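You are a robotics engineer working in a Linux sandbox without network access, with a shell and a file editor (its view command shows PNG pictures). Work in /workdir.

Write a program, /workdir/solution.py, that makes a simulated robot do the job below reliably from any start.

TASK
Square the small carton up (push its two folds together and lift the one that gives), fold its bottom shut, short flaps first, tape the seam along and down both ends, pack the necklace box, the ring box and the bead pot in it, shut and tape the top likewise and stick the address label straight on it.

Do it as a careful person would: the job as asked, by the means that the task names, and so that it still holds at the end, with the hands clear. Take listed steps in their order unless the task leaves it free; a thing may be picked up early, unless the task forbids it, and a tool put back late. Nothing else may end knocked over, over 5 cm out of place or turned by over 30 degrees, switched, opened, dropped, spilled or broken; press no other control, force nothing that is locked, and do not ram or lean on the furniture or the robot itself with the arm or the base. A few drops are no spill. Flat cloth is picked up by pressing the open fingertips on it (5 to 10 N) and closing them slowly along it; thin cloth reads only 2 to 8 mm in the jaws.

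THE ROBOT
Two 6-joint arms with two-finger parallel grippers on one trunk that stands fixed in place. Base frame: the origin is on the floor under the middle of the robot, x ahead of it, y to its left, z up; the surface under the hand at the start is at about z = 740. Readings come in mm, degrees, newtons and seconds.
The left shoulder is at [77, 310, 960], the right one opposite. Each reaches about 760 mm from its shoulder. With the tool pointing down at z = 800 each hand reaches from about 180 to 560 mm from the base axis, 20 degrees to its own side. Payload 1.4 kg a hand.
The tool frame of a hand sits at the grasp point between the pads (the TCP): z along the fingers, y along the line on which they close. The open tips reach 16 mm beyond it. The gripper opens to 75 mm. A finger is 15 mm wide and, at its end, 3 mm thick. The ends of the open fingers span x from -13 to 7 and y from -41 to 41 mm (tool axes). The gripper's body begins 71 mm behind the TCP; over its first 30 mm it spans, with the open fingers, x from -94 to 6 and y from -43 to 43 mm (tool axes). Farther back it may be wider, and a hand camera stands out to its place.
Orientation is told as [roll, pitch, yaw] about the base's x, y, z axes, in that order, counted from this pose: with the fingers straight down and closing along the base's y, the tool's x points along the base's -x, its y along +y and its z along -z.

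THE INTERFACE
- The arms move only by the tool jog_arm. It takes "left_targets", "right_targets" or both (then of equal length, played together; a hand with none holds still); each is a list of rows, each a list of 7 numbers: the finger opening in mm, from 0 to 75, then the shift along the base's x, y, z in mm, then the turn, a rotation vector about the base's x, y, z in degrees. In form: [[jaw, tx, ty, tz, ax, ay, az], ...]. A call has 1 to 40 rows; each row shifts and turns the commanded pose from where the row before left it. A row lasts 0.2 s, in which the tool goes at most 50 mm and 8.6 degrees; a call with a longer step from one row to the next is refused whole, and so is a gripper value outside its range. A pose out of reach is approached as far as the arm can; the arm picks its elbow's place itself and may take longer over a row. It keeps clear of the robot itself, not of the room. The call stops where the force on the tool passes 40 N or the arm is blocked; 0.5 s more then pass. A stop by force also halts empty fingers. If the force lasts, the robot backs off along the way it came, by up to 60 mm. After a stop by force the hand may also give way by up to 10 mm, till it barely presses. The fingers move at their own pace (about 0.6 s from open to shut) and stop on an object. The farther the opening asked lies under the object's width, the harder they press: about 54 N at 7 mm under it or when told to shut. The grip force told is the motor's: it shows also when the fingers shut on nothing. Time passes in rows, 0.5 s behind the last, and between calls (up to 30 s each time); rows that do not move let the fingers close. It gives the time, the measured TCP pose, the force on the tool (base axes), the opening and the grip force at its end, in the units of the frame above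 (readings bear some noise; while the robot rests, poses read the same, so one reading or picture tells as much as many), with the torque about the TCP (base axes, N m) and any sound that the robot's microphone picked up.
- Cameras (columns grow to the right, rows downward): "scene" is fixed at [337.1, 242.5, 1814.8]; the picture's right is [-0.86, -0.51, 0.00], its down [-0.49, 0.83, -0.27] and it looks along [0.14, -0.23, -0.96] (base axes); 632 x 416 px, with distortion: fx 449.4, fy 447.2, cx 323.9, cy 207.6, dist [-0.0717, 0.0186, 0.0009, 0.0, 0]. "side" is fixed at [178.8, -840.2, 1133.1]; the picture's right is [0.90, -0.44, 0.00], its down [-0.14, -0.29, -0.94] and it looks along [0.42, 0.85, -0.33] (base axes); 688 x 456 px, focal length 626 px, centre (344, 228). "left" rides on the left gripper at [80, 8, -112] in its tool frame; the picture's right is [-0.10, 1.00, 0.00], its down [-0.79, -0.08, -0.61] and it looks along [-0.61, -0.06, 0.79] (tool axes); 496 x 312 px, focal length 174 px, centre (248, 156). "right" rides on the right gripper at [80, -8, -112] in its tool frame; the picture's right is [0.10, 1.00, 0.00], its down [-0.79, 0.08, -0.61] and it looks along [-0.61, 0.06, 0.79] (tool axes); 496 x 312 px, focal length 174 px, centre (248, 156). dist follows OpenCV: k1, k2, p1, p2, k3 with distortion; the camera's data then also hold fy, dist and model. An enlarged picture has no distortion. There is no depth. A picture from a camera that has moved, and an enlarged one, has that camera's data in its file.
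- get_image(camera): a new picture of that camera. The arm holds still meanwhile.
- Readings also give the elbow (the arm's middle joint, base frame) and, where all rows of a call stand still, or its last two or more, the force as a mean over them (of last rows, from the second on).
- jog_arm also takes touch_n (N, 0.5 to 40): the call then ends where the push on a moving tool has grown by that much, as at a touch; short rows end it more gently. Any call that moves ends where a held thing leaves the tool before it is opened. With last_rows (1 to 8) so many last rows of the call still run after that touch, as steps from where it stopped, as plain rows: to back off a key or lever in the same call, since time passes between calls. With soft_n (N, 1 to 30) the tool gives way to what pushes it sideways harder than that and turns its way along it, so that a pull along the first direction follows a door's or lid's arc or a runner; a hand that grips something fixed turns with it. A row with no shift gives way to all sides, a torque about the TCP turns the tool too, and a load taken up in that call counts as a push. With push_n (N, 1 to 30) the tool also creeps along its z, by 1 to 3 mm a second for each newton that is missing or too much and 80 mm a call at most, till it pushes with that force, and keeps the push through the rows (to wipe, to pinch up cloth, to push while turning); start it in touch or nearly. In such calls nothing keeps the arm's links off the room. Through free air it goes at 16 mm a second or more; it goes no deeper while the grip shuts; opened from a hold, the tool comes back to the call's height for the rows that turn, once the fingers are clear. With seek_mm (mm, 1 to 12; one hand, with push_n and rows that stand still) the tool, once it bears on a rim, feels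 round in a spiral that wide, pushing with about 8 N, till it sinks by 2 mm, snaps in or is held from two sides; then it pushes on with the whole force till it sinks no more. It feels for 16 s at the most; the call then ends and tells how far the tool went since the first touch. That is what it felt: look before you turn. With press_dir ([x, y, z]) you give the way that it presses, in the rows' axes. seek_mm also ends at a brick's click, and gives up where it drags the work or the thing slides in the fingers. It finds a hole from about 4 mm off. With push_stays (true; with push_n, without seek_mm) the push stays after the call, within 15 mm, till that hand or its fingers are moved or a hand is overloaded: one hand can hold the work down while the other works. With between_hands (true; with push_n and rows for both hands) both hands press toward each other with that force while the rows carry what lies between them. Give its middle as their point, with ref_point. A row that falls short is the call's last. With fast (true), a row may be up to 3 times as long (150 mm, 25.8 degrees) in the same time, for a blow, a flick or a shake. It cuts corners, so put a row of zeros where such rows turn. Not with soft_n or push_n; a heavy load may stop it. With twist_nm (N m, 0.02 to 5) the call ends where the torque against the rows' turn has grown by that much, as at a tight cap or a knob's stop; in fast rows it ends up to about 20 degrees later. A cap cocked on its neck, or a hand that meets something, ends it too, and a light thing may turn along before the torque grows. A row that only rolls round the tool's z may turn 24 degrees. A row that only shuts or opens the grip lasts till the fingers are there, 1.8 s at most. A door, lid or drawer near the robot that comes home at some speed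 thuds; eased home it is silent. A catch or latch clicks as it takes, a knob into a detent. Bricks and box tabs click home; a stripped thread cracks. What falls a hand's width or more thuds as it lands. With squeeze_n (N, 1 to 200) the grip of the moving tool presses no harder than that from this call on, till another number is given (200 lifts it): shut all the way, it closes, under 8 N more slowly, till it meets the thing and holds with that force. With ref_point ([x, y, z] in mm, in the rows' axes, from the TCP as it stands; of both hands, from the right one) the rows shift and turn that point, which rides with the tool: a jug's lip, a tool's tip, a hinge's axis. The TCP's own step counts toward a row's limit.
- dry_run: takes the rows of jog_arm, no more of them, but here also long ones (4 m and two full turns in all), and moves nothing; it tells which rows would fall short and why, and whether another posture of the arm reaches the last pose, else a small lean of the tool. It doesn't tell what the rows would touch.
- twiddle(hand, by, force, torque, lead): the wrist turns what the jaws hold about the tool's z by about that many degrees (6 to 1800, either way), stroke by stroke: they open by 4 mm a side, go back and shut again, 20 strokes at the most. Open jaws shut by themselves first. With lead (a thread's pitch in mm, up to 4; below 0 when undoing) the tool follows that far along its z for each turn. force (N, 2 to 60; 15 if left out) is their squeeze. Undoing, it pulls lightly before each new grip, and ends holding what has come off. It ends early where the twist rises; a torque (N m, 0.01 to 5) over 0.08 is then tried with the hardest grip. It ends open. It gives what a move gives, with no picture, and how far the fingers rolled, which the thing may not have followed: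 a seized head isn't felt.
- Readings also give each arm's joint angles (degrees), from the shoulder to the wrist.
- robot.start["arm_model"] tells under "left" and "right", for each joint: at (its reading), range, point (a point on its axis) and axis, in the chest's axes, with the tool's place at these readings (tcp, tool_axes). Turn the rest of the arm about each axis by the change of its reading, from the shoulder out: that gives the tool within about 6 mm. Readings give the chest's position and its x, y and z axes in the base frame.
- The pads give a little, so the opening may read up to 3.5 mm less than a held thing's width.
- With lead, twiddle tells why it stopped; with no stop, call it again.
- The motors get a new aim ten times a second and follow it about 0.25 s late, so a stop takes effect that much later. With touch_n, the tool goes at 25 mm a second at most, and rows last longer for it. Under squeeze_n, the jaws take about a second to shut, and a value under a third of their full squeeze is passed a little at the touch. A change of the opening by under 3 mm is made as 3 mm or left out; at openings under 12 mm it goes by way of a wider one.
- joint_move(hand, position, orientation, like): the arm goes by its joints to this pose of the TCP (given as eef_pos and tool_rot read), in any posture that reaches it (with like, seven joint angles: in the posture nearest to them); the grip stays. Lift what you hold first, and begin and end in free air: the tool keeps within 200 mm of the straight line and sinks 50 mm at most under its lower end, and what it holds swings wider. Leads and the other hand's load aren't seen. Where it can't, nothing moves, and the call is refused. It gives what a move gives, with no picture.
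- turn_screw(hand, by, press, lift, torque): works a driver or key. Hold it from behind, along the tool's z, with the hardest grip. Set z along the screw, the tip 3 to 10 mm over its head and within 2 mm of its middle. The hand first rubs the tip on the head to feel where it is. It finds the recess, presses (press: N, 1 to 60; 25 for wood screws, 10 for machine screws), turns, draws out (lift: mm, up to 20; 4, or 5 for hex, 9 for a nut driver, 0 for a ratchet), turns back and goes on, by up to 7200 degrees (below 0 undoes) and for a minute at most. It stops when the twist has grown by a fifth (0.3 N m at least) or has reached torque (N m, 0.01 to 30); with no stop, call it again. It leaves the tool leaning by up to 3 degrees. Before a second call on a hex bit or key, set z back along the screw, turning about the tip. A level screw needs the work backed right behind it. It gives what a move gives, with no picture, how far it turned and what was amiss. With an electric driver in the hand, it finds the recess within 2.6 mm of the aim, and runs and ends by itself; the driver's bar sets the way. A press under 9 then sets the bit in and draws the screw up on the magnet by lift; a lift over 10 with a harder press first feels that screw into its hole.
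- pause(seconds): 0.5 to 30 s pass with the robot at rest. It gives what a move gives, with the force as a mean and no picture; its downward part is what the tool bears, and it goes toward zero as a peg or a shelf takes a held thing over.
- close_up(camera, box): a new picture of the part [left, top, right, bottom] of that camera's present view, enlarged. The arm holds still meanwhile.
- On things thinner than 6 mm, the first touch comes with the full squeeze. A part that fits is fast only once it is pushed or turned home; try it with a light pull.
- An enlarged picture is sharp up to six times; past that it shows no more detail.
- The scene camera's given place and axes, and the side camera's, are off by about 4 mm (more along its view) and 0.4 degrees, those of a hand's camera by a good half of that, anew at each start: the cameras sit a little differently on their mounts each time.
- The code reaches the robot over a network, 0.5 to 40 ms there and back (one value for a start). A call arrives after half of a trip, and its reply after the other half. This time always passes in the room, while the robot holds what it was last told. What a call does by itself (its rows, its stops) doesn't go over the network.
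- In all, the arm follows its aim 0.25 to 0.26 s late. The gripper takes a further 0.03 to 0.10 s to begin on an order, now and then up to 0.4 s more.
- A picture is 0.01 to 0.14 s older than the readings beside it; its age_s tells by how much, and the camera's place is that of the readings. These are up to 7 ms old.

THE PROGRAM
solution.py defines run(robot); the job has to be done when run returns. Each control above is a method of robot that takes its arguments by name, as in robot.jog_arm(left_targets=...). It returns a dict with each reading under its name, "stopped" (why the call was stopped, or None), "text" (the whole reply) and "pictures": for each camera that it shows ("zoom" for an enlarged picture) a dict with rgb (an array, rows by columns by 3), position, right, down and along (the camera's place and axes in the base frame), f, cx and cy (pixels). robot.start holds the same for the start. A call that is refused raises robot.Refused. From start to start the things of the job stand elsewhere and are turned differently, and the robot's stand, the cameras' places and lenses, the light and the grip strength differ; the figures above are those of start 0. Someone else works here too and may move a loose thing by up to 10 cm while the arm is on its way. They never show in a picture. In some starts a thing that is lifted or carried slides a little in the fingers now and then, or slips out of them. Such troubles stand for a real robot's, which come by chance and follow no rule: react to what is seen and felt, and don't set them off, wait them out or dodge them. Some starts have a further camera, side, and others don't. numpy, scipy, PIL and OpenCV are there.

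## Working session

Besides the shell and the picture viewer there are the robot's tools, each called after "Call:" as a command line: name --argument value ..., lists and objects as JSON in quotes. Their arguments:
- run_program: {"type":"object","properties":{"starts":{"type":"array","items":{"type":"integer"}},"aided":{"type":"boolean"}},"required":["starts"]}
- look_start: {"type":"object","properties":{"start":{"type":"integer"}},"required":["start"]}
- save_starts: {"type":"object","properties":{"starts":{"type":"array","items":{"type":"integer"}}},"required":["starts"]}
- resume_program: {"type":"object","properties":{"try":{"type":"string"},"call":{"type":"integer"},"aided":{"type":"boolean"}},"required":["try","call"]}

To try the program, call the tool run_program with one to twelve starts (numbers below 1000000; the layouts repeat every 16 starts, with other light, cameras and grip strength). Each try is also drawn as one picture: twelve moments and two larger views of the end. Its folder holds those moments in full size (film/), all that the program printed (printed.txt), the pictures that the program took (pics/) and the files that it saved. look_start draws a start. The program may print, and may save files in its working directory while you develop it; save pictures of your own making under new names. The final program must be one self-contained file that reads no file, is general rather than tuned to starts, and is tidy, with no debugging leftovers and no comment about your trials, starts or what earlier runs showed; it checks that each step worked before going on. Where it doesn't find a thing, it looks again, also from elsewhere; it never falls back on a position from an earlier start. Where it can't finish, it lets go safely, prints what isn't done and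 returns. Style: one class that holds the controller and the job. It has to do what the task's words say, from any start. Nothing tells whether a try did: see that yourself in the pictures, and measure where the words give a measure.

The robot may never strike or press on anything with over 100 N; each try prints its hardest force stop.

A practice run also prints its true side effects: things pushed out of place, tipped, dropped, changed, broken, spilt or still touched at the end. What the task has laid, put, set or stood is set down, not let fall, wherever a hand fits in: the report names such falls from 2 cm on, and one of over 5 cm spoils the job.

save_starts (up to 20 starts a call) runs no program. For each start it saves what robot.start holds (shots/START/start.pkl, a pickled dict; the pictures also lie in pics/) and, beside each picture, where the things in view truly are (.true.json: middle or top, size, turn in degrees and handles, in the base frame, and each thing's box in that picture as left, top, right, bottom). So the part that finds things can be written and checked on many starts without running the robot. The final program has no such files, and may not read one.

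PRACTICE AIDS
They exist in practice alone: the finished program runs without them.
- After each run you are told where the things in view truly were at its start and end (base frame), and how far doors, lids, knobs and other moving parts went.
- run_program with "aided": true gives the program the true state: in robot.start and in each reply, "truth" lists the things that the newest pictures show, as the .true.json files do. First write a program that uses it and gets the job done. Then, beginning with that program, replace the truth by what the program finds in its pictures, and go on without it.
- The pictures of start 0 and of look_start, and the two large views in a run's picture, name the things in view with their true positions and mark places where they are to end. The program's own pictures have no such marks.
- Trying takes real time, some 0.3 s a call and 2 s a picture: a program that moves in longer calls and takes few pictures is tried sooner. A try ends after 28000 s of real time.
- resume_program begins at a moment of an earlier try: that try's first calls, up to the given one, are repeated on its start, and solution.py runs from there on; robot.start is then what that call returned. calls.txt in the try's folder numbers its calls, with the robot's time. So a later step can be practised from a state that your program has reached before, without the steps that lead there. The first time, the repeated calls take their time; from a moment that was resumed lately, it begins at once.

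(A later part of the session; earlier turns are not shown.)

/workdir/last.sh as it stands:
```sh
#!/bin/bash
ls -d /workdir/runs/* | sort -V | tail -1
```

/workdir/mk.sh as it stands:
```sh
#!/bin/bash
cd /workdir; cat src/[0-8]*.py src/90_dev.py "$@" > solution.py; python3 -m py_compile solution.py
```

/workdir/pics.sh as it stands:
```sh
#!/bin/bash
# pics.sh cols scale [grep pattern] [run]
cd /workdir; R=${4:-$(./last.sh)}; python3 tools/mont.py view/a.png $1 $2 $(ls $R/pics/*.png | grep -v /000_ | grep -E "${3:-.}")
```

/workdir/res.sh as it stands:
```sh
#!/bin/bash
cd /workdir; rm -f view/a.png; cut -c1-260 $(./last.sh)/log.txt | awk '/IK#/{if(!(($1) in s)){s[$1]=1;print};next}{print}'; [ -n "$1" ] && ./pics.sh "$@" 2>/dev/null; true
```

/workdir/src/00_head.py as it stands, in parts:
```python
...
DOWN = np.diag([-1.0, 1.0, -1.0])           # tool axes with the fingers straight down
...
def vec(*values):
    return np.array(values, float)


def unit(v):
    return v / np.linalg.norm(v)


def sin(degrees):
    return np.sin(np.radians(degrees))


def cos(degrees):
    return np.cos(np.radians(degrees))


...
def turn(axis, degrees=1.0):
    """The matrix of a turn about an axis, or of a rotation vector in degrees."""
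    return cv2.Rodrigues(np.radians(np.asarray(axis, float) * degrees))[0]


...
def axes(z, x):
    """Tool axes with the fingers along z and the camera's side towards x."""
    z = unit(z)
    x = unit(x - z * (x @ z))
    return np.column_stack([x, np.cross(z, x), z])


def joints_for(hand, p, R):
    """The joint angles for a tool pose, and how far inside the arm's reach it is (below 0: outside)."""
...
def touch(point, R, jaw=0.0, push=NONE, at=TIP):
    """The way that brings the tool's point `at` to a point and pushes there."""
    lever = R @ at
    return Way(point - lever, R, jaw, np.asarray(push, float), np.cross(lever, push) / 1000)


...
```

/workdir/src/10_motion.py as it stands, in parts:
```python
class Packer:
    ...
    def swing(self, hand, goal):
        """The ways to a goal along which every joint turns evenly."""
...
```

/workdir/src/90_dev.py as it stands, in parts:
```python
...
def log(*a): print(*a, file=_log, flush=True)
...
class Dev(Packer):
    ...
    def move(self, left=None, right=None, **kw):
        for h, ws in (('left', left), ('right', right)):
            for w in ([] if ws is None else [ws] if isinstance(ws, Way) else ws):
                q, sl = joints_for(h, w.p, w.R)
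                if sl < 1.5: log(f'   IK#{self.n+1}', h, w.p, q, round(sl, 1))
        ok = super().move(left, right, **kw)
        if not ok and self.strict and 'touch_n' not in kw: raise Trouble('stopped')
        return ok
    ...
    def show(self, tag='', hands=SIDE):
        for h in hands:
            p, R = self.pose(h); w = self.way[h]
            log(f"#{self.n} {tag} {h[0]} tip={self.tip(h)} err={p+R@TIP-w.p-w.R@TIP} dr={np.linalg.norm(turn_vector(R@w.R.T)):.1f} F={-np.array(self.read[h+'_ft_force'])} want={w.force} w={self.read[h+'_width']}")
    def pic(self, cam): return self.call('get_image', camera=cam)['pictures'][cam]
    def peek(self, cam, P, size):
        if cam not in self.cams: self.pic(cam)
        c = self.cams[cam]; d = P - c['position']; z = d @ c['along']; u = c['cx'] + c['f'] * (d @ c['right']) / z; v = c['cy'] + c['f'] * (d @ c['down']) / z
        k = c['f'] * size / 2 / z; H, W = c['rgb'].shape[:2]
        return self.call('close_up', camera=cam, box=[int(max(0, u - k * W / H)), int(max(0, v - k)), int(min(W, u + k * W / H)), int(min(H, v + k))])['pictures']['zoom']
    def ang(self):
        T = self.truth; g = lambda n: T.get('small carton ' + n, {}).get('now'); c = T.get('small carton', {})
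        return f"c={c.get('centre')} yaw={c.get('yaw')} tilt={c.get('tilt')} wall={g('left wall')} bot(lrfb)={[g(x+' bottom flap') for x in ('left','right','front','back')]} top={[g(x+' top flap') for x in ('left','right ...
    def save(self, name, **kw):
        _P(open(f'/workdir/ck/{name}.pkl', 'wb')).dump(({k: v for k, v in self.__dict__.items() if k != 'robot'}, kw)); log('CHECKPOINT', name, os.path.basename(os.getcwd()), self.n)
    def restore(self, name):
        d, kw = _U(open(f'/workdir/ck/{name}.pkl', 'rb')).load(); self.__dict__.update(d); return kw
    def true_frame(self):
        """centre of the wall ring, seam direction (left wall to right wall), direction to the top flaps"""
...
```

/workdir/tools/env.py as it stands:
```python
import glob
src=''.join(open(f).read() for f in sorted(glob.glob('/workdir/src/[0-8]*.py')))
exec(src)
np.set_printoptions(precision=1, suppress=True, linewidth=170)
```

View /workdir/view/a.png

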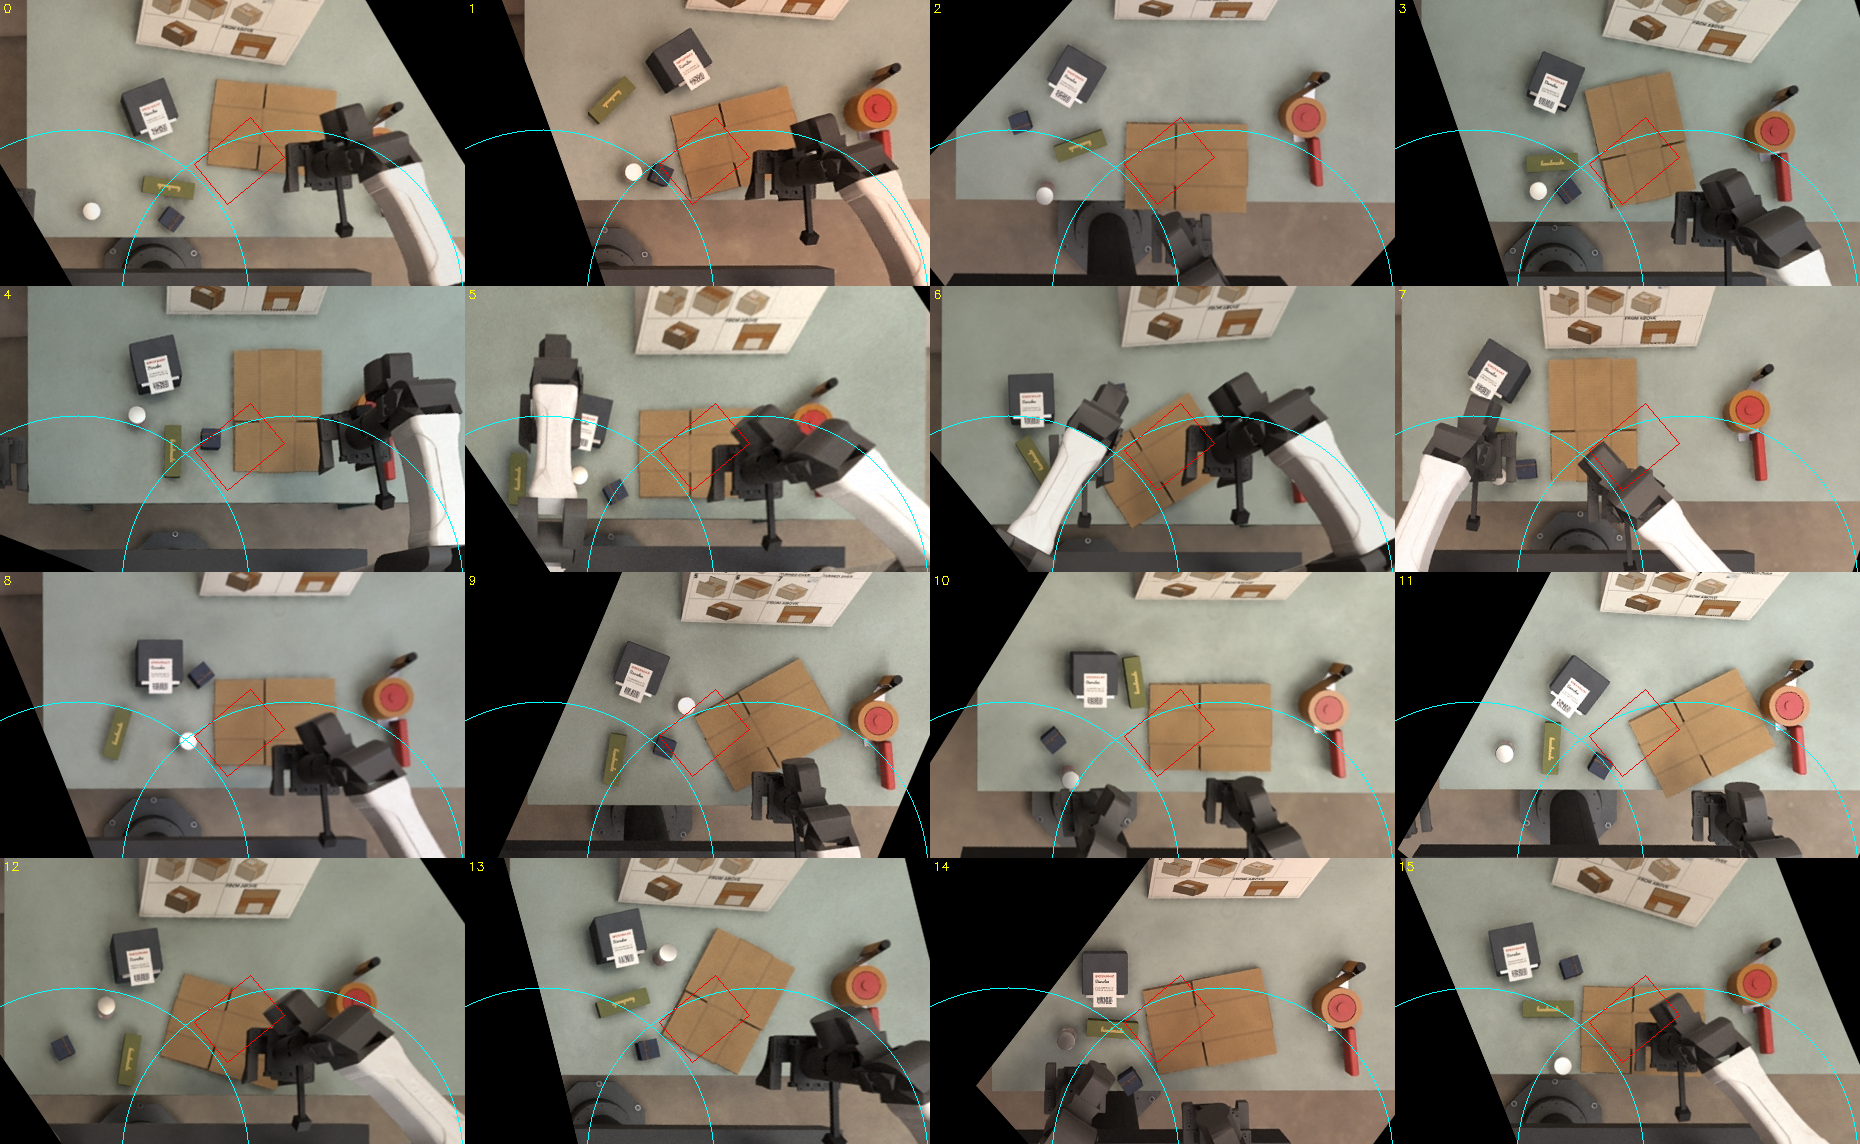

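```bash
cd /workdir; cat > dev/t3.py <<'EOF'
def grasp_axes(x,tilt=0,lean=0):
    """camera side towards the level direction x; tilt>0: the hand leans away from the camera's side"""
    R=axes(-Z,x); return turn(R[:,0],lean)@turn(R[:,1],tilt)@R
def best_grip(hand,P,yaws,tilts=(0,-10,-20,-30,-40,10,20,30,40)):
    best=None
    for yaw in yaws:
        for t in tilts:
            R=grasp_axes(vec(cos(yaw),sin(yaw),0),t); s=min(joints_for(hand,touch(P+Z*h,R).p,R)[1] for h in (0,80)); sc=min(s,15)-abs(t)*.1
            if best is None or sc>best[0]: best=(sc,yaw,t,R)
    return best
def relay(c,name,spot,yaw1):
    c.pic('scene'); t=c.truth[name]; h=t['size'][2]; P=vec(*t['centre'][:2],740+max(6,h-22)); step={'necklace box':180,'ring box':90,'bead pot':15}[name]
    sc,yaw,tilt,R=best_grip('left',P,t['yaw']+np.arange(0,360,step)); log(name,P,sc,yaw,tilt)
    c.move(c.swing('left',touch(P+Z*110,R,75))); c.move(touch(P,R,75),speed=100,rest=1); c.move(touch(P,R,0),rest=5,squeeze_n=15); c.show('grip',['left'])
    Q=vec(*spot,P[2]); sc,y2,_,R2=best_grip('left',Q,yaw1+np.arange(0,360,step),[tilt]); log(sc,y2)
    c.move([touch(P+Z*70,R),touch(Q+Z*70,R2),touch(Q+Z*8,R2)]); c.move(touch(Q-Z,R2),speed=30,rest=1); c.move(touch(Q,R2,75),rest=3); c.move(touch(Q+Z*110,R2,75))
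    c.move(c.swing('left',touch(vec(330,330,930),turn(Y,-20)@DOWN,75)))
def put_in(c,name,o,ex,al,ff,tilt,lean,depth):
    f=np.cross(Z,ex); c.pic('scene'); t=c.truth[name]; log(t['centre'],t['yaw']); h=t['size'][2]; w=t['size'][1]; P=vec(*t['centre'][:2],740+h-depth); step={'necklace box':180,'ring box':90,'bead pot':15}[name]
    sc,yaw,_,R=best_grip('right',P,t['yaw']+np.arange(0,360,step),[tilt]); log(name,P,sc,yaw)
    c.move(right=c.swing('right',touch(P+Z*190,R,75))); c.move(right=touch(P,R,75),speed=120,rest=1); c.move(right=touch(P,R,0),rest=5,squeeze_n=15); c.show('grip',['right'])
    Q=vec(*o[:2],P[2]+7)+ex*al+f*ff; R2=grasp_axes(-ex,tilt,lean); up=unit(Z+turn(-ex,lean)@Z)
    c.move(right=[touch(P+Z*190,R),touch(Q+up*190,R2)]); c.peek('side',o+Z*60,400)
    c.move(right=touch(Q+up*60,R2),speed=60); c.peek('side',o+Z*60,400); c.show('in',['right']); c.move(right=touch(Q+Z*2,R2),speed=40,rest=1); c.show('down',['right']); c.peek('scene',o+Z*60,400); log(c.ang())
    c.move(right=touch(Q+Z*2,R2,w+14),rest=3); c.move(right=touch(Q+up*190,R2,w+14),speed=100); c.pic('right'); log(c.ang()); t=c.truth[name]; d=vec(*t['centre'])-o; log(name,d@ex,d@f,t['centre'][2],t['yaw'],t['tilt'])
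    c.move(right=c.swing('right',touch(vec(330,-330,980),turn(Y,-20)@DOWN,75)))
EOF
cat > dev/e25.py <<'EOF'
def run(robot):
    c=Dev(robot); c.restore('upright'); c.move(c.swing('left',touch(vec(330,330,990),turn(Y,-20)@DOWN,75))); c.pic('scene'); o,ex,up=c.true_frame()
    for name,args in (('necklace box',(-12,33,8,-8,17)),('ring box',(-42,-24,20,5,17)),('bead pot',(12,-20,0,0,20))):
        relay(c,name,(400,50),30); put_in(c,name,o,ex,*args); c.pic('scene'); o,ex,up=c.true_frame()
    c.peek('scene',o,300); c.save('packed')
EOF
python3 - <<'EOF'
exec(open('/workdir/tools/env.py').read()); exec(open('/workdir/dev/t3.py').read())
ex=vec(cos(-51),sin(-51),0); f=np.cross(Z,ex)
R=grasp_axes(-ex,20,0); print('tilt: z.ex',R[:,2]@ex,'(want <0: tip towards -ex)')
R=grasp_axes(-ex,0,-8); print('lean: z.f',R[:,2]@f,'(want >0)')
EOF
```

```text
tilt: z.ex -0.3420201433256687 (want <0: tip towards -ex)
lean: z.f 0.13917310096006547 (want >0)
```

```bash
cd /workdir; ./mk.sh dev/t1.py dev/t2.py dev/t3.py dev/e25.py
```

```text
(no output)
```

Call:
resume_program --try "059_start2" --call 188 --aided true

```text
start 2: the program crashed; ended at 375 s after 38 calls; force stops 0; side effects: none; picture: runs/060_start2/film.png
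truly, at the start (base frame, mm): small carton middle [438.0, -122.0, 742.0], turned -90.0 degrees; necklace box middle [497.0, 101.0, 753.0], turned 110.0 degrees; small carton inside top [394.0, -122.0, 813.0], turned -90.0 degrees; ring box middle [560.0, 265.0, 758.0], turned 19.0 degrees; bead pot middle [370.0, 194.0, 767.0], turned -110.0 degrees; address label middle [660.0, 131.0, 815.0], turned -120.0 degrees; small carton left bottom flap middle [356.0, -91.0, 748.0], turned to 0.0 degrees (shut 90.0, open 0.0); small carton front bottom flap middle [352.0, -122.0, 742.0], turned to 0.0 degrees (shut 90.0, open 0.0); small carton left wall middle [439.0, -92.0, 748.0], turned to 2.0 degrees (shut 90.0, open 0.0); small carton back bottom flap middle [351.0, -261.0, 751.0], turned to 0.0 degrees (shut 90.0, open 0.0); small carton right bottom flap middle [355.0, -292.0, 744.0], turned to -0.0 degrees (shut 90.0, open 0.0); small carton back wall middle [437.0, -262.0, 751.0], turned to 178.0 degrees (shut 90.0, open 0.0); small carton left top flap middle [521.0, -93.0, 748.0], turned to 0.0 degrees (shut 90.0, open 0.0); small carton right wall middle [437.0, -293.0, 744.0], turned to 2.0 degrees (shut 90.0, open 0.0); small carton front top flap middle [525.0, -123.0, 742.0], turned to 0.0 degrees (shut 90.0, open 0.0); small carton back top flap middle [524.0, -263.0, 751.0], turned to 0.0 degrees (shut 90.0, open 0.0)
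truly, at the end (base frame, mm): small carton middle [524.0, -164.0, 792.0], turned -40.0 degrees; necklace box middle [518.0, -190.0, 760.0], turned 140.0 degrees; small carton inside top [477.0, -219.0, 748.0], turned -40.0 degrees; ring box middle [396.0, 49.0, 758.0], turned 29.0 degrees; bead pot middle [370.0, 194.0, 767.0], turned -110.0 degrees; address label middle [660.0, 131.0, 815.0], turned -120.0 degrees; small carton left wall middle [401.0, -154.0, 793.0], turned to 88.7 degrees (shut 90.0, open 0.0); small carton left top flap middle [402.0, -154.0, 875.0], turned to 1.3 degrees (shut 90.0, open 0.0); small carton front top flap middle [524.0, -163.0, 879.0], turned to -0.4 degrees (shut 90.0, open 0.0); small carton left bottom flap middle [429.0, -176.0, 746.0], turned to 89.8 degrees (shut 90.0, open 0.0); label feeder middle [693.0, 111.0, 777.0], turned -120.0 degrees; small carton front bottom flap middle [501.0, -191.0, 742.0], turned to 90.2 degrees (shut 90.0, open 0.0); small carton back bottom flap middle [456.0, -248.0, 742.0], turned to 89.7 degrees (shut 90.0, open 0.0); small carton back wall middle [433.0, -275.0, 793.0], turned to 91.3 degrees (shut 90.0, open 0.0); small carton back top flap middle [434.0, -275.0, 879.0], turned to 0.6 degrees (shut 90.0, open 0.0); small carton right bottom flap middle [528.0, -263.0, 746.0], turned to 89.8 degrees (shut 90.0, open 0.0)
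truly, parts that move: small carton left bottom flap turns from 90 (shut) to 0 (open) degrees: 0 at the start, 0 to 89.9 on the way, 89.8 at the end; small carton front bottom flap turns from 90 (shut) to 0 (open) degrees: 0 at the start, 0 to 90.2 on the way, 90.2 at the end; small carton left wall turns from 90 (shut) to 0 (open) degrees: 2 at the start, 2 to 88.7 on the way, 88.7 at the end; small carton back bottom flap turns from 90 (shut) to 0 (open) degrees: 0 at the start, 0 to 89.7 on the way, 89.7 at the end; small carton right bottom flap turns from 90 (shut) to 0 (open) degrees: -0 at the start, -0 to 89.9 on the way, 89.8 at the end; small carton back wall turns from 90 (shut) to 0 (open) degrees: 178 at the start, 91.3 to 178 on the way, 91.3 at the end; small carton left top flap turns from 90 (shut) to 0 (open) degrees: 0 at the start, 0 to 1.3 on the way, 1.3 at the end; small carton right wall turns from 90 (shut) to 0 (open) degrees: 2 at the start, 2 to 88.7 on the way, 88.7 at the end
Traceback (most recent call last):
  File "solution.py", line 468, in run
    relay(c,name,(400,50),30); put_in(c,name,o,ex,*args); c.pic('scene'); o,ex,up=c.true_frame()
                               ~~~~~~^^^^^^^^^^^^^^^^^^^
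  File "solution.py", line 459, in put_in
    c.move(right=c.swing('right',touch(P+Z*190,R,75))); c.move(right=touch(P,R,75),speed=120,rest=1); c.move(right=touch(P,R,0),rest=5,squeeze_n=15); c.show('grip',['right'])
                                                        ~~~~~~^^^^^^^^^^^^^^^^^^^^^^^^^^^^^^^^^^^^^^
  File "solution.py", line 241, in move
    if not ok and self.strict and 'touch_n' not in kw: raise Trouble('stopped')
                                                       ^^^^^^^^^^^^^^^^^^^^^^^^
<run_path>.Trouble: stopped
```

```bash
cd /workdir; ./res.sh 3 0.75 zoom
```

```text
necklace box [497. 101. 746.] 14.0 110.0 -10
#194 grip l tip=[497.  101.2 748.3] err=[-0.   0.2  2.3] dr=0.1 F=[-1.   1.5 -1.5] want=[0. 0. 0.] w=43.2
14.0 210
[399.0, 52.0, 753.0] -150.0
necklace box [399.  52. 749.] -21.48980565568853 -150.0
   IK#201 right [ 426.  -147.6  989.5] [20.9 39.3 49.1 89.3 86.5  2.4] -1.3
   IK#202 right [400.9  53.1 764.8] [44.1 86.1 13.8 87.9 88.1 14. ] -15.1
   IK#203 right [400.9  53.1 764.8] [44.1 86.1 13.8 87.9 88.1 14. ] -15.1
#203 grip r tip=[379.1  36.7 741.3] err=[-19.9 -15.3  -7.7] dr=1.7 F=[ 3.9  3.  -9.5] want=[0. 0. 0.] w=43.2
   IK#204 right [400.9  53.1 954.8] [ 44.1  67.4  13.8 106.6  88.1  14. ] -37.1
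#207 in r tip=[ 472.8 -152.1  814.5] err=[-1.8 -3.5 -1.4] dr=0.5 F=[4.1 0.6 0.1] want=[0. 0. 0.] w=43.2
#208 down r tip=[ 481.8 -148.5  764.1] err=[ 3.9 -2.6  6.1] dr=1.4 F=[ 2.1  0.3 -1. ] want=[0. 0. 0.] w=43.2
c=[515.0, -131.0, 793.0] yaw=-47.0 tilt=89 wall=88.7 bot(lrfb)=[89.8, 89.9, 90.2, 89.5] top=[-0.0, 0.9, -0.1, 0.7]
c=[521.0, -125.0, 792.0] yaw=-49.0 tilt=89 wall=88.7 bot(lrfb)=[89.8, 89.8, 90.2, 89.5] top=[-0.0, 0.9, 1.5, 0.7]
necklace box 20.77134777477352 33.38463356156213 761.0 132.0 1
ring box [560. 265. 754.] 13.0 109.0 -20
#218 grip l tip=[559.9 264.6 757.1] err=[-0.1 -0.4  3.1] dr=0.1 F=[1.4 0.4 0.1] want=[0. 0. 0.] w=49.2
13.0 120
[400.0, 50.0, 758.0] 30.0
ring box [400.  50. 759.] 13.0 120.0
   !#226 stopped in row 9 (right hand): the arm was blocked; the commanded pose is now the measured one
```

View /workdir/view/a.png

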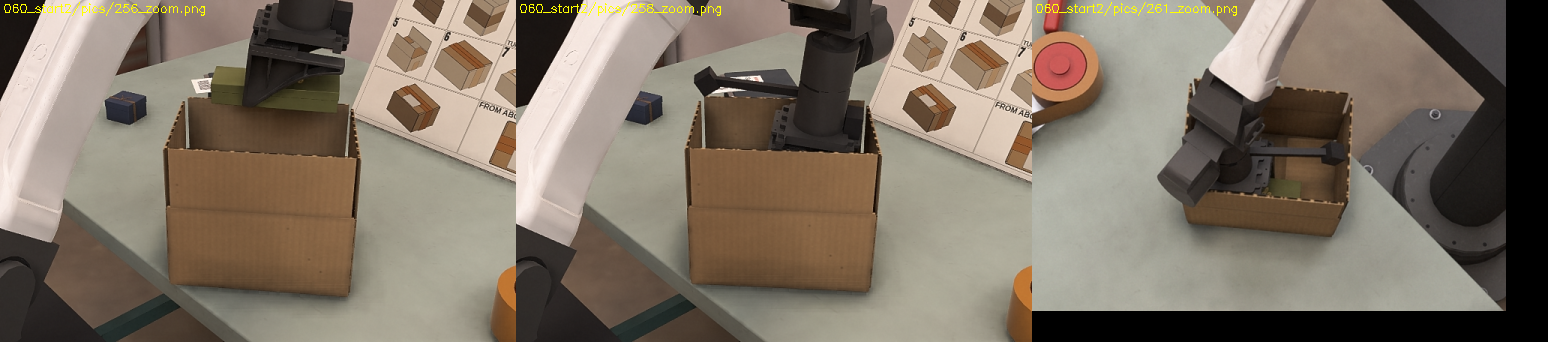

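```bash
cd /workdir; python3 - <<'EOF'
exec(open('/workdir/tools/env.py').read()); exec(open('/workdir/dev/t3.py').read())
for spot in ((385,25),(380,10),(390,40)):
  for t in (0,8,15):
    print(spot,t,[(hd,[round(joints_for('right',touch(vec(*spot,752+h),R).p,R)[1]) for h in (0,60,120)]) for hd in (-100,-85,-70,-55,-40) for R in [grasp_axes(vec(cos(hd),sin(hd),0),t)]])
EOF
```

```text
(385, 25) 0 [(-100, [19, 14, 4]), (-85, [22, 17, 8]), (-70, [27, 22, 11]), (-55, [32, 25, 13]), (-40, [28, 28, 16])]
(385, 25) 8 [(-100, [4, -6, -13]), (-85, [10, 6, -12]), (-70, [18, 14, 2]), (-55, [27, 22, 10]), (-40, [32, 28, 17])]
(385, 25) 15 [(-100, [-8, -12, -18]), (-85, [-3, -9, -16]), (-70, [10, 6, -14]), (-55, [23, 18, 6]), (-40, [34, 28, 17])]
(380, 10) 0 [(-100, [26, 21, 10]), (-85, [30, 24, 12]), (-70, [34, 26, 14]), (-55, [38, 28, 17]), (-40, [28, 28, 19])]
(380, 10) 8 [(-100, [11, 7, -13]), (-85, [18, 13, 0]), (-70, [26, 19, 7]), (-55, [35, 25, 14]), (-40, [31, 31, 20])]
(380, 10) 15 [(-100, [-4, -11, -17]), (-85, [7, 0, -16]), (-70, [18, 12, -1]), (-55, [30, 22, 11]), (-40, [34, 31, 20])]
(390, 40) 0 [(-100, [12, 7, -7]), (-85, [15, 10, 0]), (-70, [20, 15, 5]), (-55, [25, 20, 9]), (-40, [29, 25, 13])]
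(390, 40) 8 [(-100, [-3, -7, -14]), (-85, [3, -5, -12]), (-70, [11, 6, -11]), (-55, [20, 15, 5]), (-40, [30, 25, 13])]
(390, 40) 15 [(-100, [-16, -19, -25]), (-85, [-8, -11, -18]), (-70, [2, -7, -13]), (-55, [15, 11, -1]), (-40, [29, 25, 13])]
```

```bash
cd /workdir; python3 - <<'EOF'
s=open('dev/t3.py').read()
s=s.replace("sc,yaw,_,R=best_grip('right',P,t['yaw']+np.arange(0,360,step),[tilt]); log(name,P,sc,yaw)","yaw=-55+(t['yaw']+55+step/2)%step-step/2; R=grasp_axes(vec(cos(yaw),sin(yaw),0),tilt); high=vec(340,-20,P[2]+190)")
s=s.replace("c.move(right=c.swing('right',touch(P+Z*190,R,75))); c.move(right=touch(P,R,75),speed=120,rest=1)","c.move(right=c.swing('right',touch(high,R,75))); c.move(right=[touch(P+Z*70,R,75),touch(P,R,75)],speed=120,rest=1)")
s=s.replace("c.move(right=[touch(P+Z*190,R),touch(Q+up*190,R2)]); c.peek('side',o+Z*60,400)","c.move(right=[touch(P+Z*70,R),touch(high,R)]); c.move(right=c.swing('right',touch(Q+up*190,R2)))")
open('dev/t3.py','w').write(s)
s=open('dev/e25.py').read().replace("(400,50),30","(380,35),-55").replace("(-12,33,8,-8,17)","(-14,30,8,-8,17)")
open('dev/e25.py','w').write(s)
EOF
./mk.sh dev/t1.py dev/t2.py dev/t3.py dev/e25.py
```

```text
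(no output)
```

Call:
resume_program --try "059_start2" --call 188 --aided true

```text
start 2: the program crashed; ended at 413 s after 55 calls; force stops 0; side effects: order beads is still touched; picture: runs/061_start2/film.png
truly, at the start (base frame, mm): small carton middle [438.0, -122.0, 742.0], turned -90.0 degrees; necklace box middle [497.0, 101.0, 753.0], turned 110.0 degrees; small carton inside top [394.0, -122.0, 813.0], turned -90.0 degrees; ring box middle [560.0, 265.0, 758.0], turned 19.0 degrees; bead pot middle [370.0, 194.0, 767.0], turned -110.0 degrees; address label middle [660.0, 131.0, 815.0], turned -120.0 degrees; small carton left bottom flap middle [356.0, -91.0, 748.0], turned to 0.0 degrees (shut 90.0, open 0.0); small carton front bottom flap middle [352.0, -122.0, 742.0], turned to 0.0 degrees (shut 90.0, open 0.0); small carton left wall middle [439.0, -92.0, 748.0], turned to 2.0 degrees (shut 90.0, open 0.0); small carton back bottom flap middle [351.0, -261.0, 751.0], turned to 0.0 degrees (shut 90.0, open 0.0); small carton right bottom flap middle [355.0, -292.0, 744.0], turned to -0.0 degrees (shut 90.0, open 0.0); small carton back wall middle [437.0, -262.0, 751.0], turned to 178.0 degrees (shut 90.0, open 0.0); small carton left top flap middle [521.0, -93.0, 748.0], turned to 0.0 degrees (shut 90.0, open 0.0); small carton right wall middle [437.0, -293.0, 744.0], turned to 2.0 degrees (shut 90.0, open 0.0); small carton front top flap middle [525.0, -123.0, 742.0], turned to 0.0 degrees (shut 90.0, open 0.0); small carton back top flap middle [524.0, -263.0, 751.0], turned to 0.0 degrees (shut 90.0, open 0.0)
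truly, at the end (base frame, mm): small carton middle [517.0, -125.0, 792.0], turned -50.0 degrees; necklace box middle [477.0, -151.0, 761.0], turned -50.0 degrees; small carton inside top [461.0, -171.0, 748.0], turned -50.0 degrees; ring box middle [431.0, -171.0, 772.0], turned 135.0 degrees; bead pot middle [334.0, 98.0, 835.0], turned -93.0 degrees; address label middle [660.0, 131.0, 815.0], turned -120.0 degrees; small carton back top flap middle [408.0, -219.0, 880.0], turned to -0.6 degrees (shut 90.0, open 0.0); small carton left top flap middle [398.0, -94.0, 875.0], turned to 1.3 degrees (shut 90.0, open 0.0); small carton left wall middle [397.0, -94.0, 793.0], turned to 88.7 degrees (shut 90.0, open 0.0); small carton back wall middle [408.0, -219.0, 794.0], turned to 91.3 degrees (shut 90.0, open 0.0); small carton right top flap middle [528.0, -249.0, 875.0], turned to 0.9 degrees (shut 90.0, open 0.0); small carton left bottom flap middle [420.0, -121.0, 746.0], turned to 89.8 degrees (shut 90.0, open 0.0); small carton front top flap middle [518.0, -124.0, 879.0], turned to -1.4 degrees (shut 90.0, open 0.0); small carton right wall middle [527.0, -250.0, 793.0], turned to 88.7 degrees (shut 90.0, open 0.0); small carton back bottom flap middle [435.0, -197.0, 742.0], turned to 89.5 degrees (shut 90.0, open 0.0); small carton right bottom flap middle [504.0, -224.0, 746.0], turned to 89.8 degrees (shut 90.0, open 0.0)
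truly, parts that move: small carton left bottom flap turns from 90 (shut) to 0 (open) degrees: 0 at the start, 0 to 89.9 on the way, 89.8 at the end; small carton front bottom flap turns from 90 (shut) to 0 (open) degrees: 0 at the start, 0 to 90.2 on the way, 90.2 at the end; small carton left wall turns from 90 (shut) to 0 (open) degrees: 2 at the start, 2 to 88.7 on the way, 88.7 at the end; small carton back bottom flap turns from 90 (shut) to 0 (open) degrees: 0 at the start, 0 to 89.5 on the way, 89.5 at the end; small carton right bottom flap turns from 90 (shut) to 0 (open) degrees: -0 at the start, -0 to 89.9 on the way, 89.8 at the end; small carton back wall turns from 90 (shut) to 0 (open) degrees: 178 at the start, 91.3 to 178 on the way, 91.3 at the end; small carton left top flap turns from 90 (shut) to 0 (open) degrees: 0 at the start, 0 to 1.3 on the way, 1.3 at the end; small carton right wall turns from 90 (shut) to 0 (open) degrees: 2 at the start, 2 to 88.7 on the way, 88.7 at the end
Traceback (most recent call last):
  File "solution.py", line 468, in run
    relay(c,name,(380,35),-55); put_in(c,name,o,ex,*args); c.pic('scene'); o,ex,up=c.true_frame()
    ~~~~~^^^^^^^^^^^^^^^^^^^^^
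  File "solution.py", line 454, in relay
    c.move([touch(P+Z*70,R),touch(Q+Z*70,R2),touch(Q+Z*8,R2)]); c.move(touch(Q-Z,R2),speed=30,rest=1); c.move(touch(Q,R2,75),rest=3); c.move(touch(Q+Z*110,R2,75))
    ~~~~~~^^^^^^^^^^^^^^^^^^^^^^^^^^^^^^^^^^^^^^^^^^^^^^^^^^^^
  File "solution.py", line 241, in move
    if not ok and self.strict and 'touch_n' not in kw: raise Trouble('stopped')
                                                       ^^^^^^^^^^^^^^^^^^^^^^^^
<run_path>.Trouble: stopped
```

```bash
cd /workdir; ./res.sh 4 0.65 zoom
```

```text
necklace box [497. 101. 746.] 14.0 110.0 -10
#194 grip l tip=[497.  101.1 747.7] err=[-0.   0.1  1.7] dr=0.3 F=[-1.1  1.5 -1.2] want=[0. 0. 0.] w=43.2
14.0 125
[381.0, 34.0, 753.0] 125.0
#203 grip r tip=[381.5  35.8 746.8] err=[ 0.5  1.8 -2.2] dr=0.2 F=[ 0.1 -0.2 -0.1] want=[0. 0. 0.] w=43.2
#207 in r tip=[ 470.8 -151.4  815.7] err=[-0.3 -2.5 -0.1] dr=0.5 F=[-0.2 -0.1 -0.6] want=[0. 0. 0.] w=43.2
#208 down r tip=[ 473.2 -148.7  765.9] err=[-1.  -2.4  7.9] dr=0.6 F=[ 1.9  0.7 -0.3] want=[0. 0. 0.] w=43.2
c=[515.0, -130.0, 792.0] yaw=-51.0 tilt=89 wall=88.7 bot(lrfb)=[89.8, 89.9, 90.2, 89.5] top=[-0.0, 0.9, 0.7, 0.7]
c=[518.0, -127.0, 792.0] yaw=-50.0 tilt=89 wall=88.7 bot(lrfb)=[89.8, 89.8, 90.2, 89.5] top=[-0.0, 0.9, 1.2, 0.7]
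necklace box -5.702334382026113 27.986216082495226 761.0 -49.0 1
ring box [560. 265. 754.] 13.0 109.0 -20
#218 grip l tip=[560.8 264.5 756.8] err=[ 0.8 -0.5  2.8] dr=0.2 F=[-0.5  0.1 -0.9] want=[0. 0. 0.] w=49.2
13.0 125
[383.0, 35.0, 758.0] 35.0
   IK#225 right [336.9 -15.5 964. ] [ 58.9  38.8  62.2  87.5 108.2 -64.8] 0.5
#227 grip r tip=[381.6  35.3 757.1] err=[-1.4  0.3 -1.9] dr=0.4 F=[ 0.4 -0.1 -0.3] want=[0. 0. 0.] w=49.2
   IK#228 right [336.9 -15.5 964. ] [ 58.9  38.8  62.2  87.5 108.2 -64.8] 0.5
   IK#229 right [344.4 -36.6 960.9] [ 54.4  39.7  60.3  88.9 105.2 -53.6] -0.9
#231 in r tip=[ 421.3 -156.   828. ] err=[0.9 1.2 2.1] dr=0.5 F=[-0.8 -1.  -1.3] want=[0. 0. 0.] w=49.2
   !#232 the right forearm leant on something, up to 8 N
#232 down r tip=[ 437.6 -150.2  793.9] err=[19.1  8.7 26. ] dr=5.3 F=[-0.2 -1.3 -4.4] want=[0. 0. 0.] w=49.2
c=[522.0, -124.0, 792.0] yaw=-52.0 tilt=88 wall=88.7 bot(lrfb)=[89.8, 89.8, 90.2, 89.5] top=[1.3, 0.9, -2.8, 0.7]
   !#234 the right forearm leant on something, up to 8 N
   IK#235 right [ 429.3 -156.8  970.7] [  9.8  49.7  42.2 102.9  75.4  58.1] -14.9
   !#235 the right forearm leant on something, up to 6 N
c=[517.0, -125.0, 792.0] yaw=-50.0 tilt=89 wall=88.7 bot(lrfb)=[89.8, 89.8, 90.2, 89.5] top=[1.3, 0.9, -1.4, -0.6]
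ring box -24.642366223422993 -22.383196070944877 772.0 135.0 90
   IK#237 right [ 420.4 -187.2  987.3] [ 7.1 39.7 53.5 95.7 77.5 47.4] -7.7
bead pot [370. 194. 773.] 15.0 -110.0 0
#242 grip l tip=[367.9 192.5 774.8] err=[-2.1 -1.5  1.8] dr=0.3 F=[-1.   0.7 -0.5] want=[0. 0. 0.] w=47.6
15.0 35
   !#243 left hand out of reach, approached as far as the arm can: row 13 (row 13: joint 6 at its end (1 is at the shoulder); short by 2.0 mm and 7.0 degrees)
```

View /workdir/view/a.png

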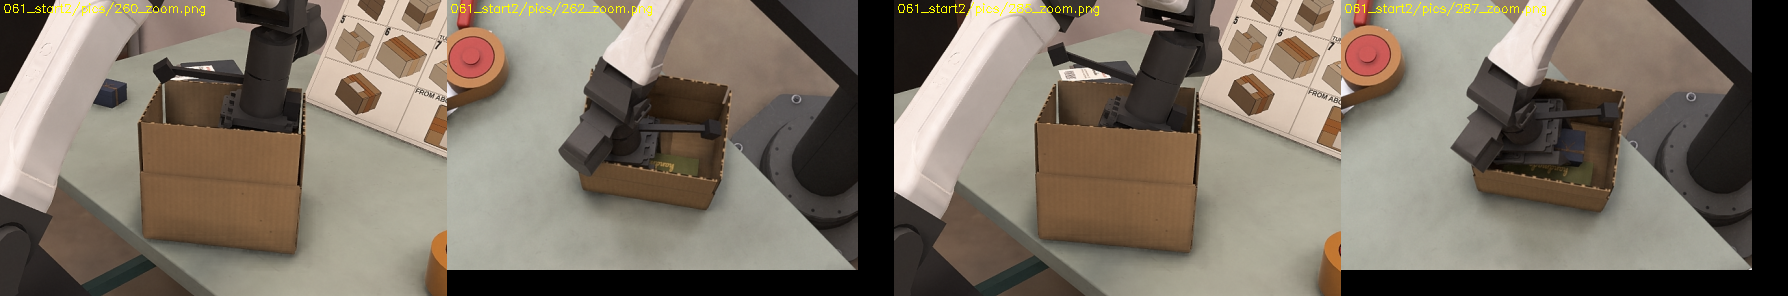

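```bash
cd /workdir; python3 - <<'EOF'
s=open('dev/t3.py').read()
s=s.replace("c.move([touch(P+Z*70,R),touch(Q+Z*70,R2),touch(Q+Z*8,R2)]);","c.move(touch(P+Z*70,R)); c.move(c.swing('left',touch(Q+Z*70,R2))+[touch(Q+Z*8,R2)]);")
s=s.replace("lean,depth):","lean,depth,sign,off):").replace("R2=grasp_axes(-ex,tilt,lean); up=unit(Z+turn(-ex,lean)@Z)","R2=grasp_axes(sign*ex,tilt,sign*lean); up=unit(Z+turn(ex,lean)@Z)")
s=s.replace("high=vec(340,-20,P[2]+190)","high=vec(330,-20,P[2]+180); P=P-vec(cos(yaw),sin(yaw),0)*off").replace("+ex*al+f*ff","+ex*(al-sign*off)+f*ff").replace("P[2]+7)","P[2]+8)")
open('dev/t3.py','w').write(s)
s=open('dev/e25.py').read().replace("(-14,30,8,-8,17)","(-16,30,8,8,13,-1,0)").replace("(-42,-24,20,5,17)","(32,-26,10,-5,16,1,11)").replace("(12,-20,0,0,20)","(-23,-25,10,-4,18,-1,0)")
open('dev/e25.py','w').write(s)
EOF
./mk.sh dev/t1.py dev/t2.py dev/t3.py dev/e25.py
```

```text
(no output)
```

Call:
resume_program --try "059_start2" --call 188 --aided true

```text
start 2: the program ran to its end; ended at 457 s after 78 calls; force stops 0; side effects: bead pot was let fall 2 cm into its place; picture: runs/062_start2/film.png
truly, at the start (base frame, mm): small carton middle [438.0, -122.0, 742.0], turned -90.0 degrees; necklace box middle [497.0, 101.0, 753.0], turned 110.0 degrees; small carton inside top [394.0, -122.0, 813.0], turned -90.0 degrees; ring box middle [560.0, 265.0, 758.0], turned 19.0 degrees; bead pot middle [370.0, 194.0, 767.0], turned -110.0 degrees; address label middle [660.0, 131.0, 815.0], turned -120.0 degrees; small carton left bottom flap middle [356.0, -91.0, 748.0], turned to 0.0 degrees (shut 90.0, open 0.0); small carton front bottom flap middle [352.0, -122.0, 742.0], turned to 0.0 degrees (shut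 90.0, open 0.0); small carton left wall middle [439.0, -92.0, 748.0], turned to 2.0 degrees (shut 90.0, open 0.0); small carton back bottom flap middle [351.0, -261.0, 751.0], turned to 0.0 degrees (shut 90.0, open 0.0); small carton right bottom flap middle [355.0, -292.0, 744.0], turned to -0.0 degrees (shut 90.0, open 0.0); small carton back wall middle [437.0, -262.0, 751.0], turned to 178.0 degrees (shut 90.0, open 0.0); small carton left top flap middle [521.0, -93.0, 748.0], turned to 0.0 degrees (shut 90.0, open 0.0); small carton right wall middle [437.0, -293.0, 744.0], turned to 2.0 degrees (shut 90.0, open 0.0); small carton front top flap middle [525.0, -123.0, 742.0], turned to 0.0 degrees (shut 90.0, open 0.0); small carton back top flap middle [524.0, -263.0, 751.0], turned to 0.0 degrees (shut 90.0, open 0.0)
truly, at the end (base frame, mm): small carton middle [503.0, -131.0, 794.0], turned -46.0 degrees; necklace box middle [478.0, -152.0, 761.0], turned -43.0 degrees; small carton inside top [451.0, -180.0, 748.0], turned -46.0 degrees; ring box middle [455.0, -214.0, 765.0], turned 43.0 degrees; bead pot middle [386.0, -172.0, 771.0], turned -140.0 degrees; address label middle [660.0, 131.0, 815.0], turned -120.0 degrees; small carton back top flap middle [401.0, -233.0, 879.0], turned to -0.6 degrees (shut 90.0, open 0.0); small carton back wall middle [401.0, -233.0, 792.0], turned to 91.3 degrees (shut 90.0, open 0.0); small carton right top flap middle [522.0, -255.0, 875.0], turned to 0.9 degrees (shut 90.0, open 0.0); small carton left top flap middle [381.0, -109.0, 875.0], turned to -0.0 degrees (shut 90.0, open 0.0); small carton front top flap middle [502.0, -132.0, 880.0], turned to 0.6 degrees (shut 90.0, open 0.0); small carton right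 wall middle [523.0, -255.0, 793.0], turned to 88.7 degrees (shut 90.0, open 0.0); small carton back bottom flap middle [427.0, -208.0, 742.0], turned to 89.5 degrees (shut 90.0, open 0.0); small carton left wall middle [381.0, -108.0, 793.0], turned to 88.7 degrees (shut 90.0, open 0.0); small carton right bottom flap middle [498.0, -230.0, 746.0], turned to 89.8 degrees (shut 90.0, open 0.0); small carton left bottom flap middle [407.0, -133.0, 746.0], turned to 89.8 degrees (shut 90.0, open 0.0)
truly, parts that move: small carton left bottom flap turns from 90 (shut) to 0 (open) degrees: 0 at the start, 0 to 89.9 on the way, 89.8 at the end; small carton front bottom flap turns from 90 (shut) to 0 (open) degrees: 0 at the start, 0 to 90.2 on the way, 90.1 at the end; small carton left wall turns from 90 (shut) to 0 (open) degrees: 2 at the start, 2 to 88.7 on the way, 88.7 at the end; small carton back bottom flap turns from 90 (shut) to 0 (open) degrees: 0 at the start, 0 to 89.5 on the way, 89.5 at the end; small carton right bottom flap turns from 90 (shut) to 0 (open) degrees: -0 at the start, -0 to 89.9 on the way, 89.8 at the end; small carton back wall turns from 90 (shut) to 0 (open) degrees: 178 at the start, 91.3 to 178 on the way, 91.3 at the end; small carton left top flap turns from 90 (shut) to 0 (open) degrees: 0 at the start, 0 to 0 on the way, -0 at the end; small carton right wall turns from 90 (shut) to 0 (open) degrees: 2 at the start, 2 to 88.7 on the way, 88.7 at the end
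```

```bash
cd /workdir; ./res.sh 4 0.65 zoom
```

```text
necklace box [497. 101. 746.] 14.0 110.0 -10
#194 grip l tip=[496.6 101.2 747. ] err=[-0.4  0.2  1. ] dr=0.3 F=[-0.3 -1.   0.4] want=[0. 0. 0.] w=43.2
14.0 125
[380.0, 32.0, 753.0] 125.0
#204 grip r tip=[380.1  31.7 750.4] err=[ 0.1 -0.3 -2.6] dr=0.2 F=[-0.4 -0.8 -1.3] want=[0. 0. 0.] w=43.2
#208 in r tip=[ 468.8 -149.5  820.8] err=[-1.  -2.1 -0. ] dr=0.4 F=[3.1 0.1 0.7] want=[0. 0. 0.] w=43.2
#209 down r tip=[ 475.1 -147.8  765.9] err=[ 2.1 -3.   2.9] dr=0.8 F=[ 0.8  0.8 -0.5] want=[0. 0. 0.] w=43.2
c=[511.0, -129.0, 792.0] yaw=-50.0 tilt=89 wall=88.7 bot(lrfb)=[89.8, 89.9, 90.2, 89.5] top=[-0.0, 0.9, 0.5, 0.5]
   !#211 the right forearm leant on something, up to 5 N
c=[516.0, -125.0, 792.0] yaw=-49.0 tilt=89 wall=88.7 bot(lrfb)=[89.8, 89.8, 90.2, 89.5] top=[-0.0, 0.9, 1.0, 0.5]
necklace box -5.974238863059931 30.80154099174085 761.0 -51.0 1
ring box [560. 265. 754.] 13.0 109.0 -20
#219 grip l tip=[558.7 264.9 757. ] err=[-1.3 -0.1  3. ] dr=0.3 F=[1.5 0.3 0.4] want=[0. 0. 0.] w=49.2
13.0 125
[382.0, 33.0, 758.0] 34.0
#229 grip r tip=[370.5  39.9 758.7] err=[-5.4 -2.2 -1.3] dr=0.3 F=[-0.8  0.1 -0. ] want=[0. 0. 0.] w=49.2
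#233 in r tip=[ 456.5 -203.3  830.6] err=[-2.5  0.9  2.6] dr=0.7 F=[-0.3 -0.5  0.5] want=[0. 0. 0.] w=49.2
#234 down r tip=[ 457.4 -202.6  774. ] err=[0.4 3.4 4. ] dr=0.9 F=[0.4 0.1 0.3] want=[0. 0. 0.] w=49.2
c=[516.0, -125.0, 793.0] yaw=-49.0 tilt=90 wall=88.7 bot(lrfb)=[89.8, 89.8, 90.2, 89.5] top=[-0.0, 0.9, 1.2, 0.5]
c=[509.0, -125.0, 792.0] yaw=-47.0 tilt=89 wall=88.7 bot(lrfb)=[89.8, 89.8, 90.2, 89.5] top=[-0.0, 0.9, 0.6, 0.4]
ring box 23.876177690824928 -25.846994385013986 765.0 44.0 7
bead pot [370. 194. 773.] 15.0 -110.0 0
#244 grip l tip=[368.7 191.5 774.3] err=[-1.3 -2.5  1.3] dr=0.2 F=[-0.7  0.6 -0.9] want=[0. 0. 0.] w=47.6
15.0 35
[378.0, 31.0, 767.0] 33.0
#254 grip r tip=[374.2  33.2 777.1] err=[-3.8  2.2  0.1] dr=0.4 F=[-0.3 -1.9  0.7] want=[0. 0. 0.] w=47.6
   IK#256 right [338.1 -37.5 973.4] [ 52.1  34.7  62.8  86.9  97.8 -55.2] 1.1
#258 in r tip=[ 424.3 -175.9  844.9] err=[-1.1 -0.9 -0.1] dr=0.6 F=[-0.  -0.2  1.3] want=[0. 0. 0.] w=47.6
#259 down r tip=[ 416.7 -170.9  809.3] err=[-7.2  5.5 22.3] dr=1.8 F=[ 1.5 -1.  -6.5] want=[0. 0. 0.] w=47.6
c=[508.0, -126.0, 794.0] yaw=-47.0 tilt=90 wall=88.7 bot(lrfb)=[89.8, 89.8, 90.1, 89.5] top=[-0.0, 0.9, 0.6, 0.4]
   IK#262 right [ 431.4 -173.1  990.6] [ 10.9  45.1  41.8 101.9  83.8  56.9] -13.9
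c=[503.0, -131.0, 794.0] yaw=-46.0 tilt=91 wall=88.7 bot(lrfb)=[89.8, 89.8, 90.1, 89.5] top=[-0.0, 0.9, 0.6, -0.6]
bead pot -52.42709619343673 -49.29655860542701 771.0 -140.0 89
   IK#264 right [ 421.9 -201.4 1003.9] [ 7.9 35.9 53.2 94.9 84.4 46.4] -6.9
CHECKPOINT packed 062_start2 266
```

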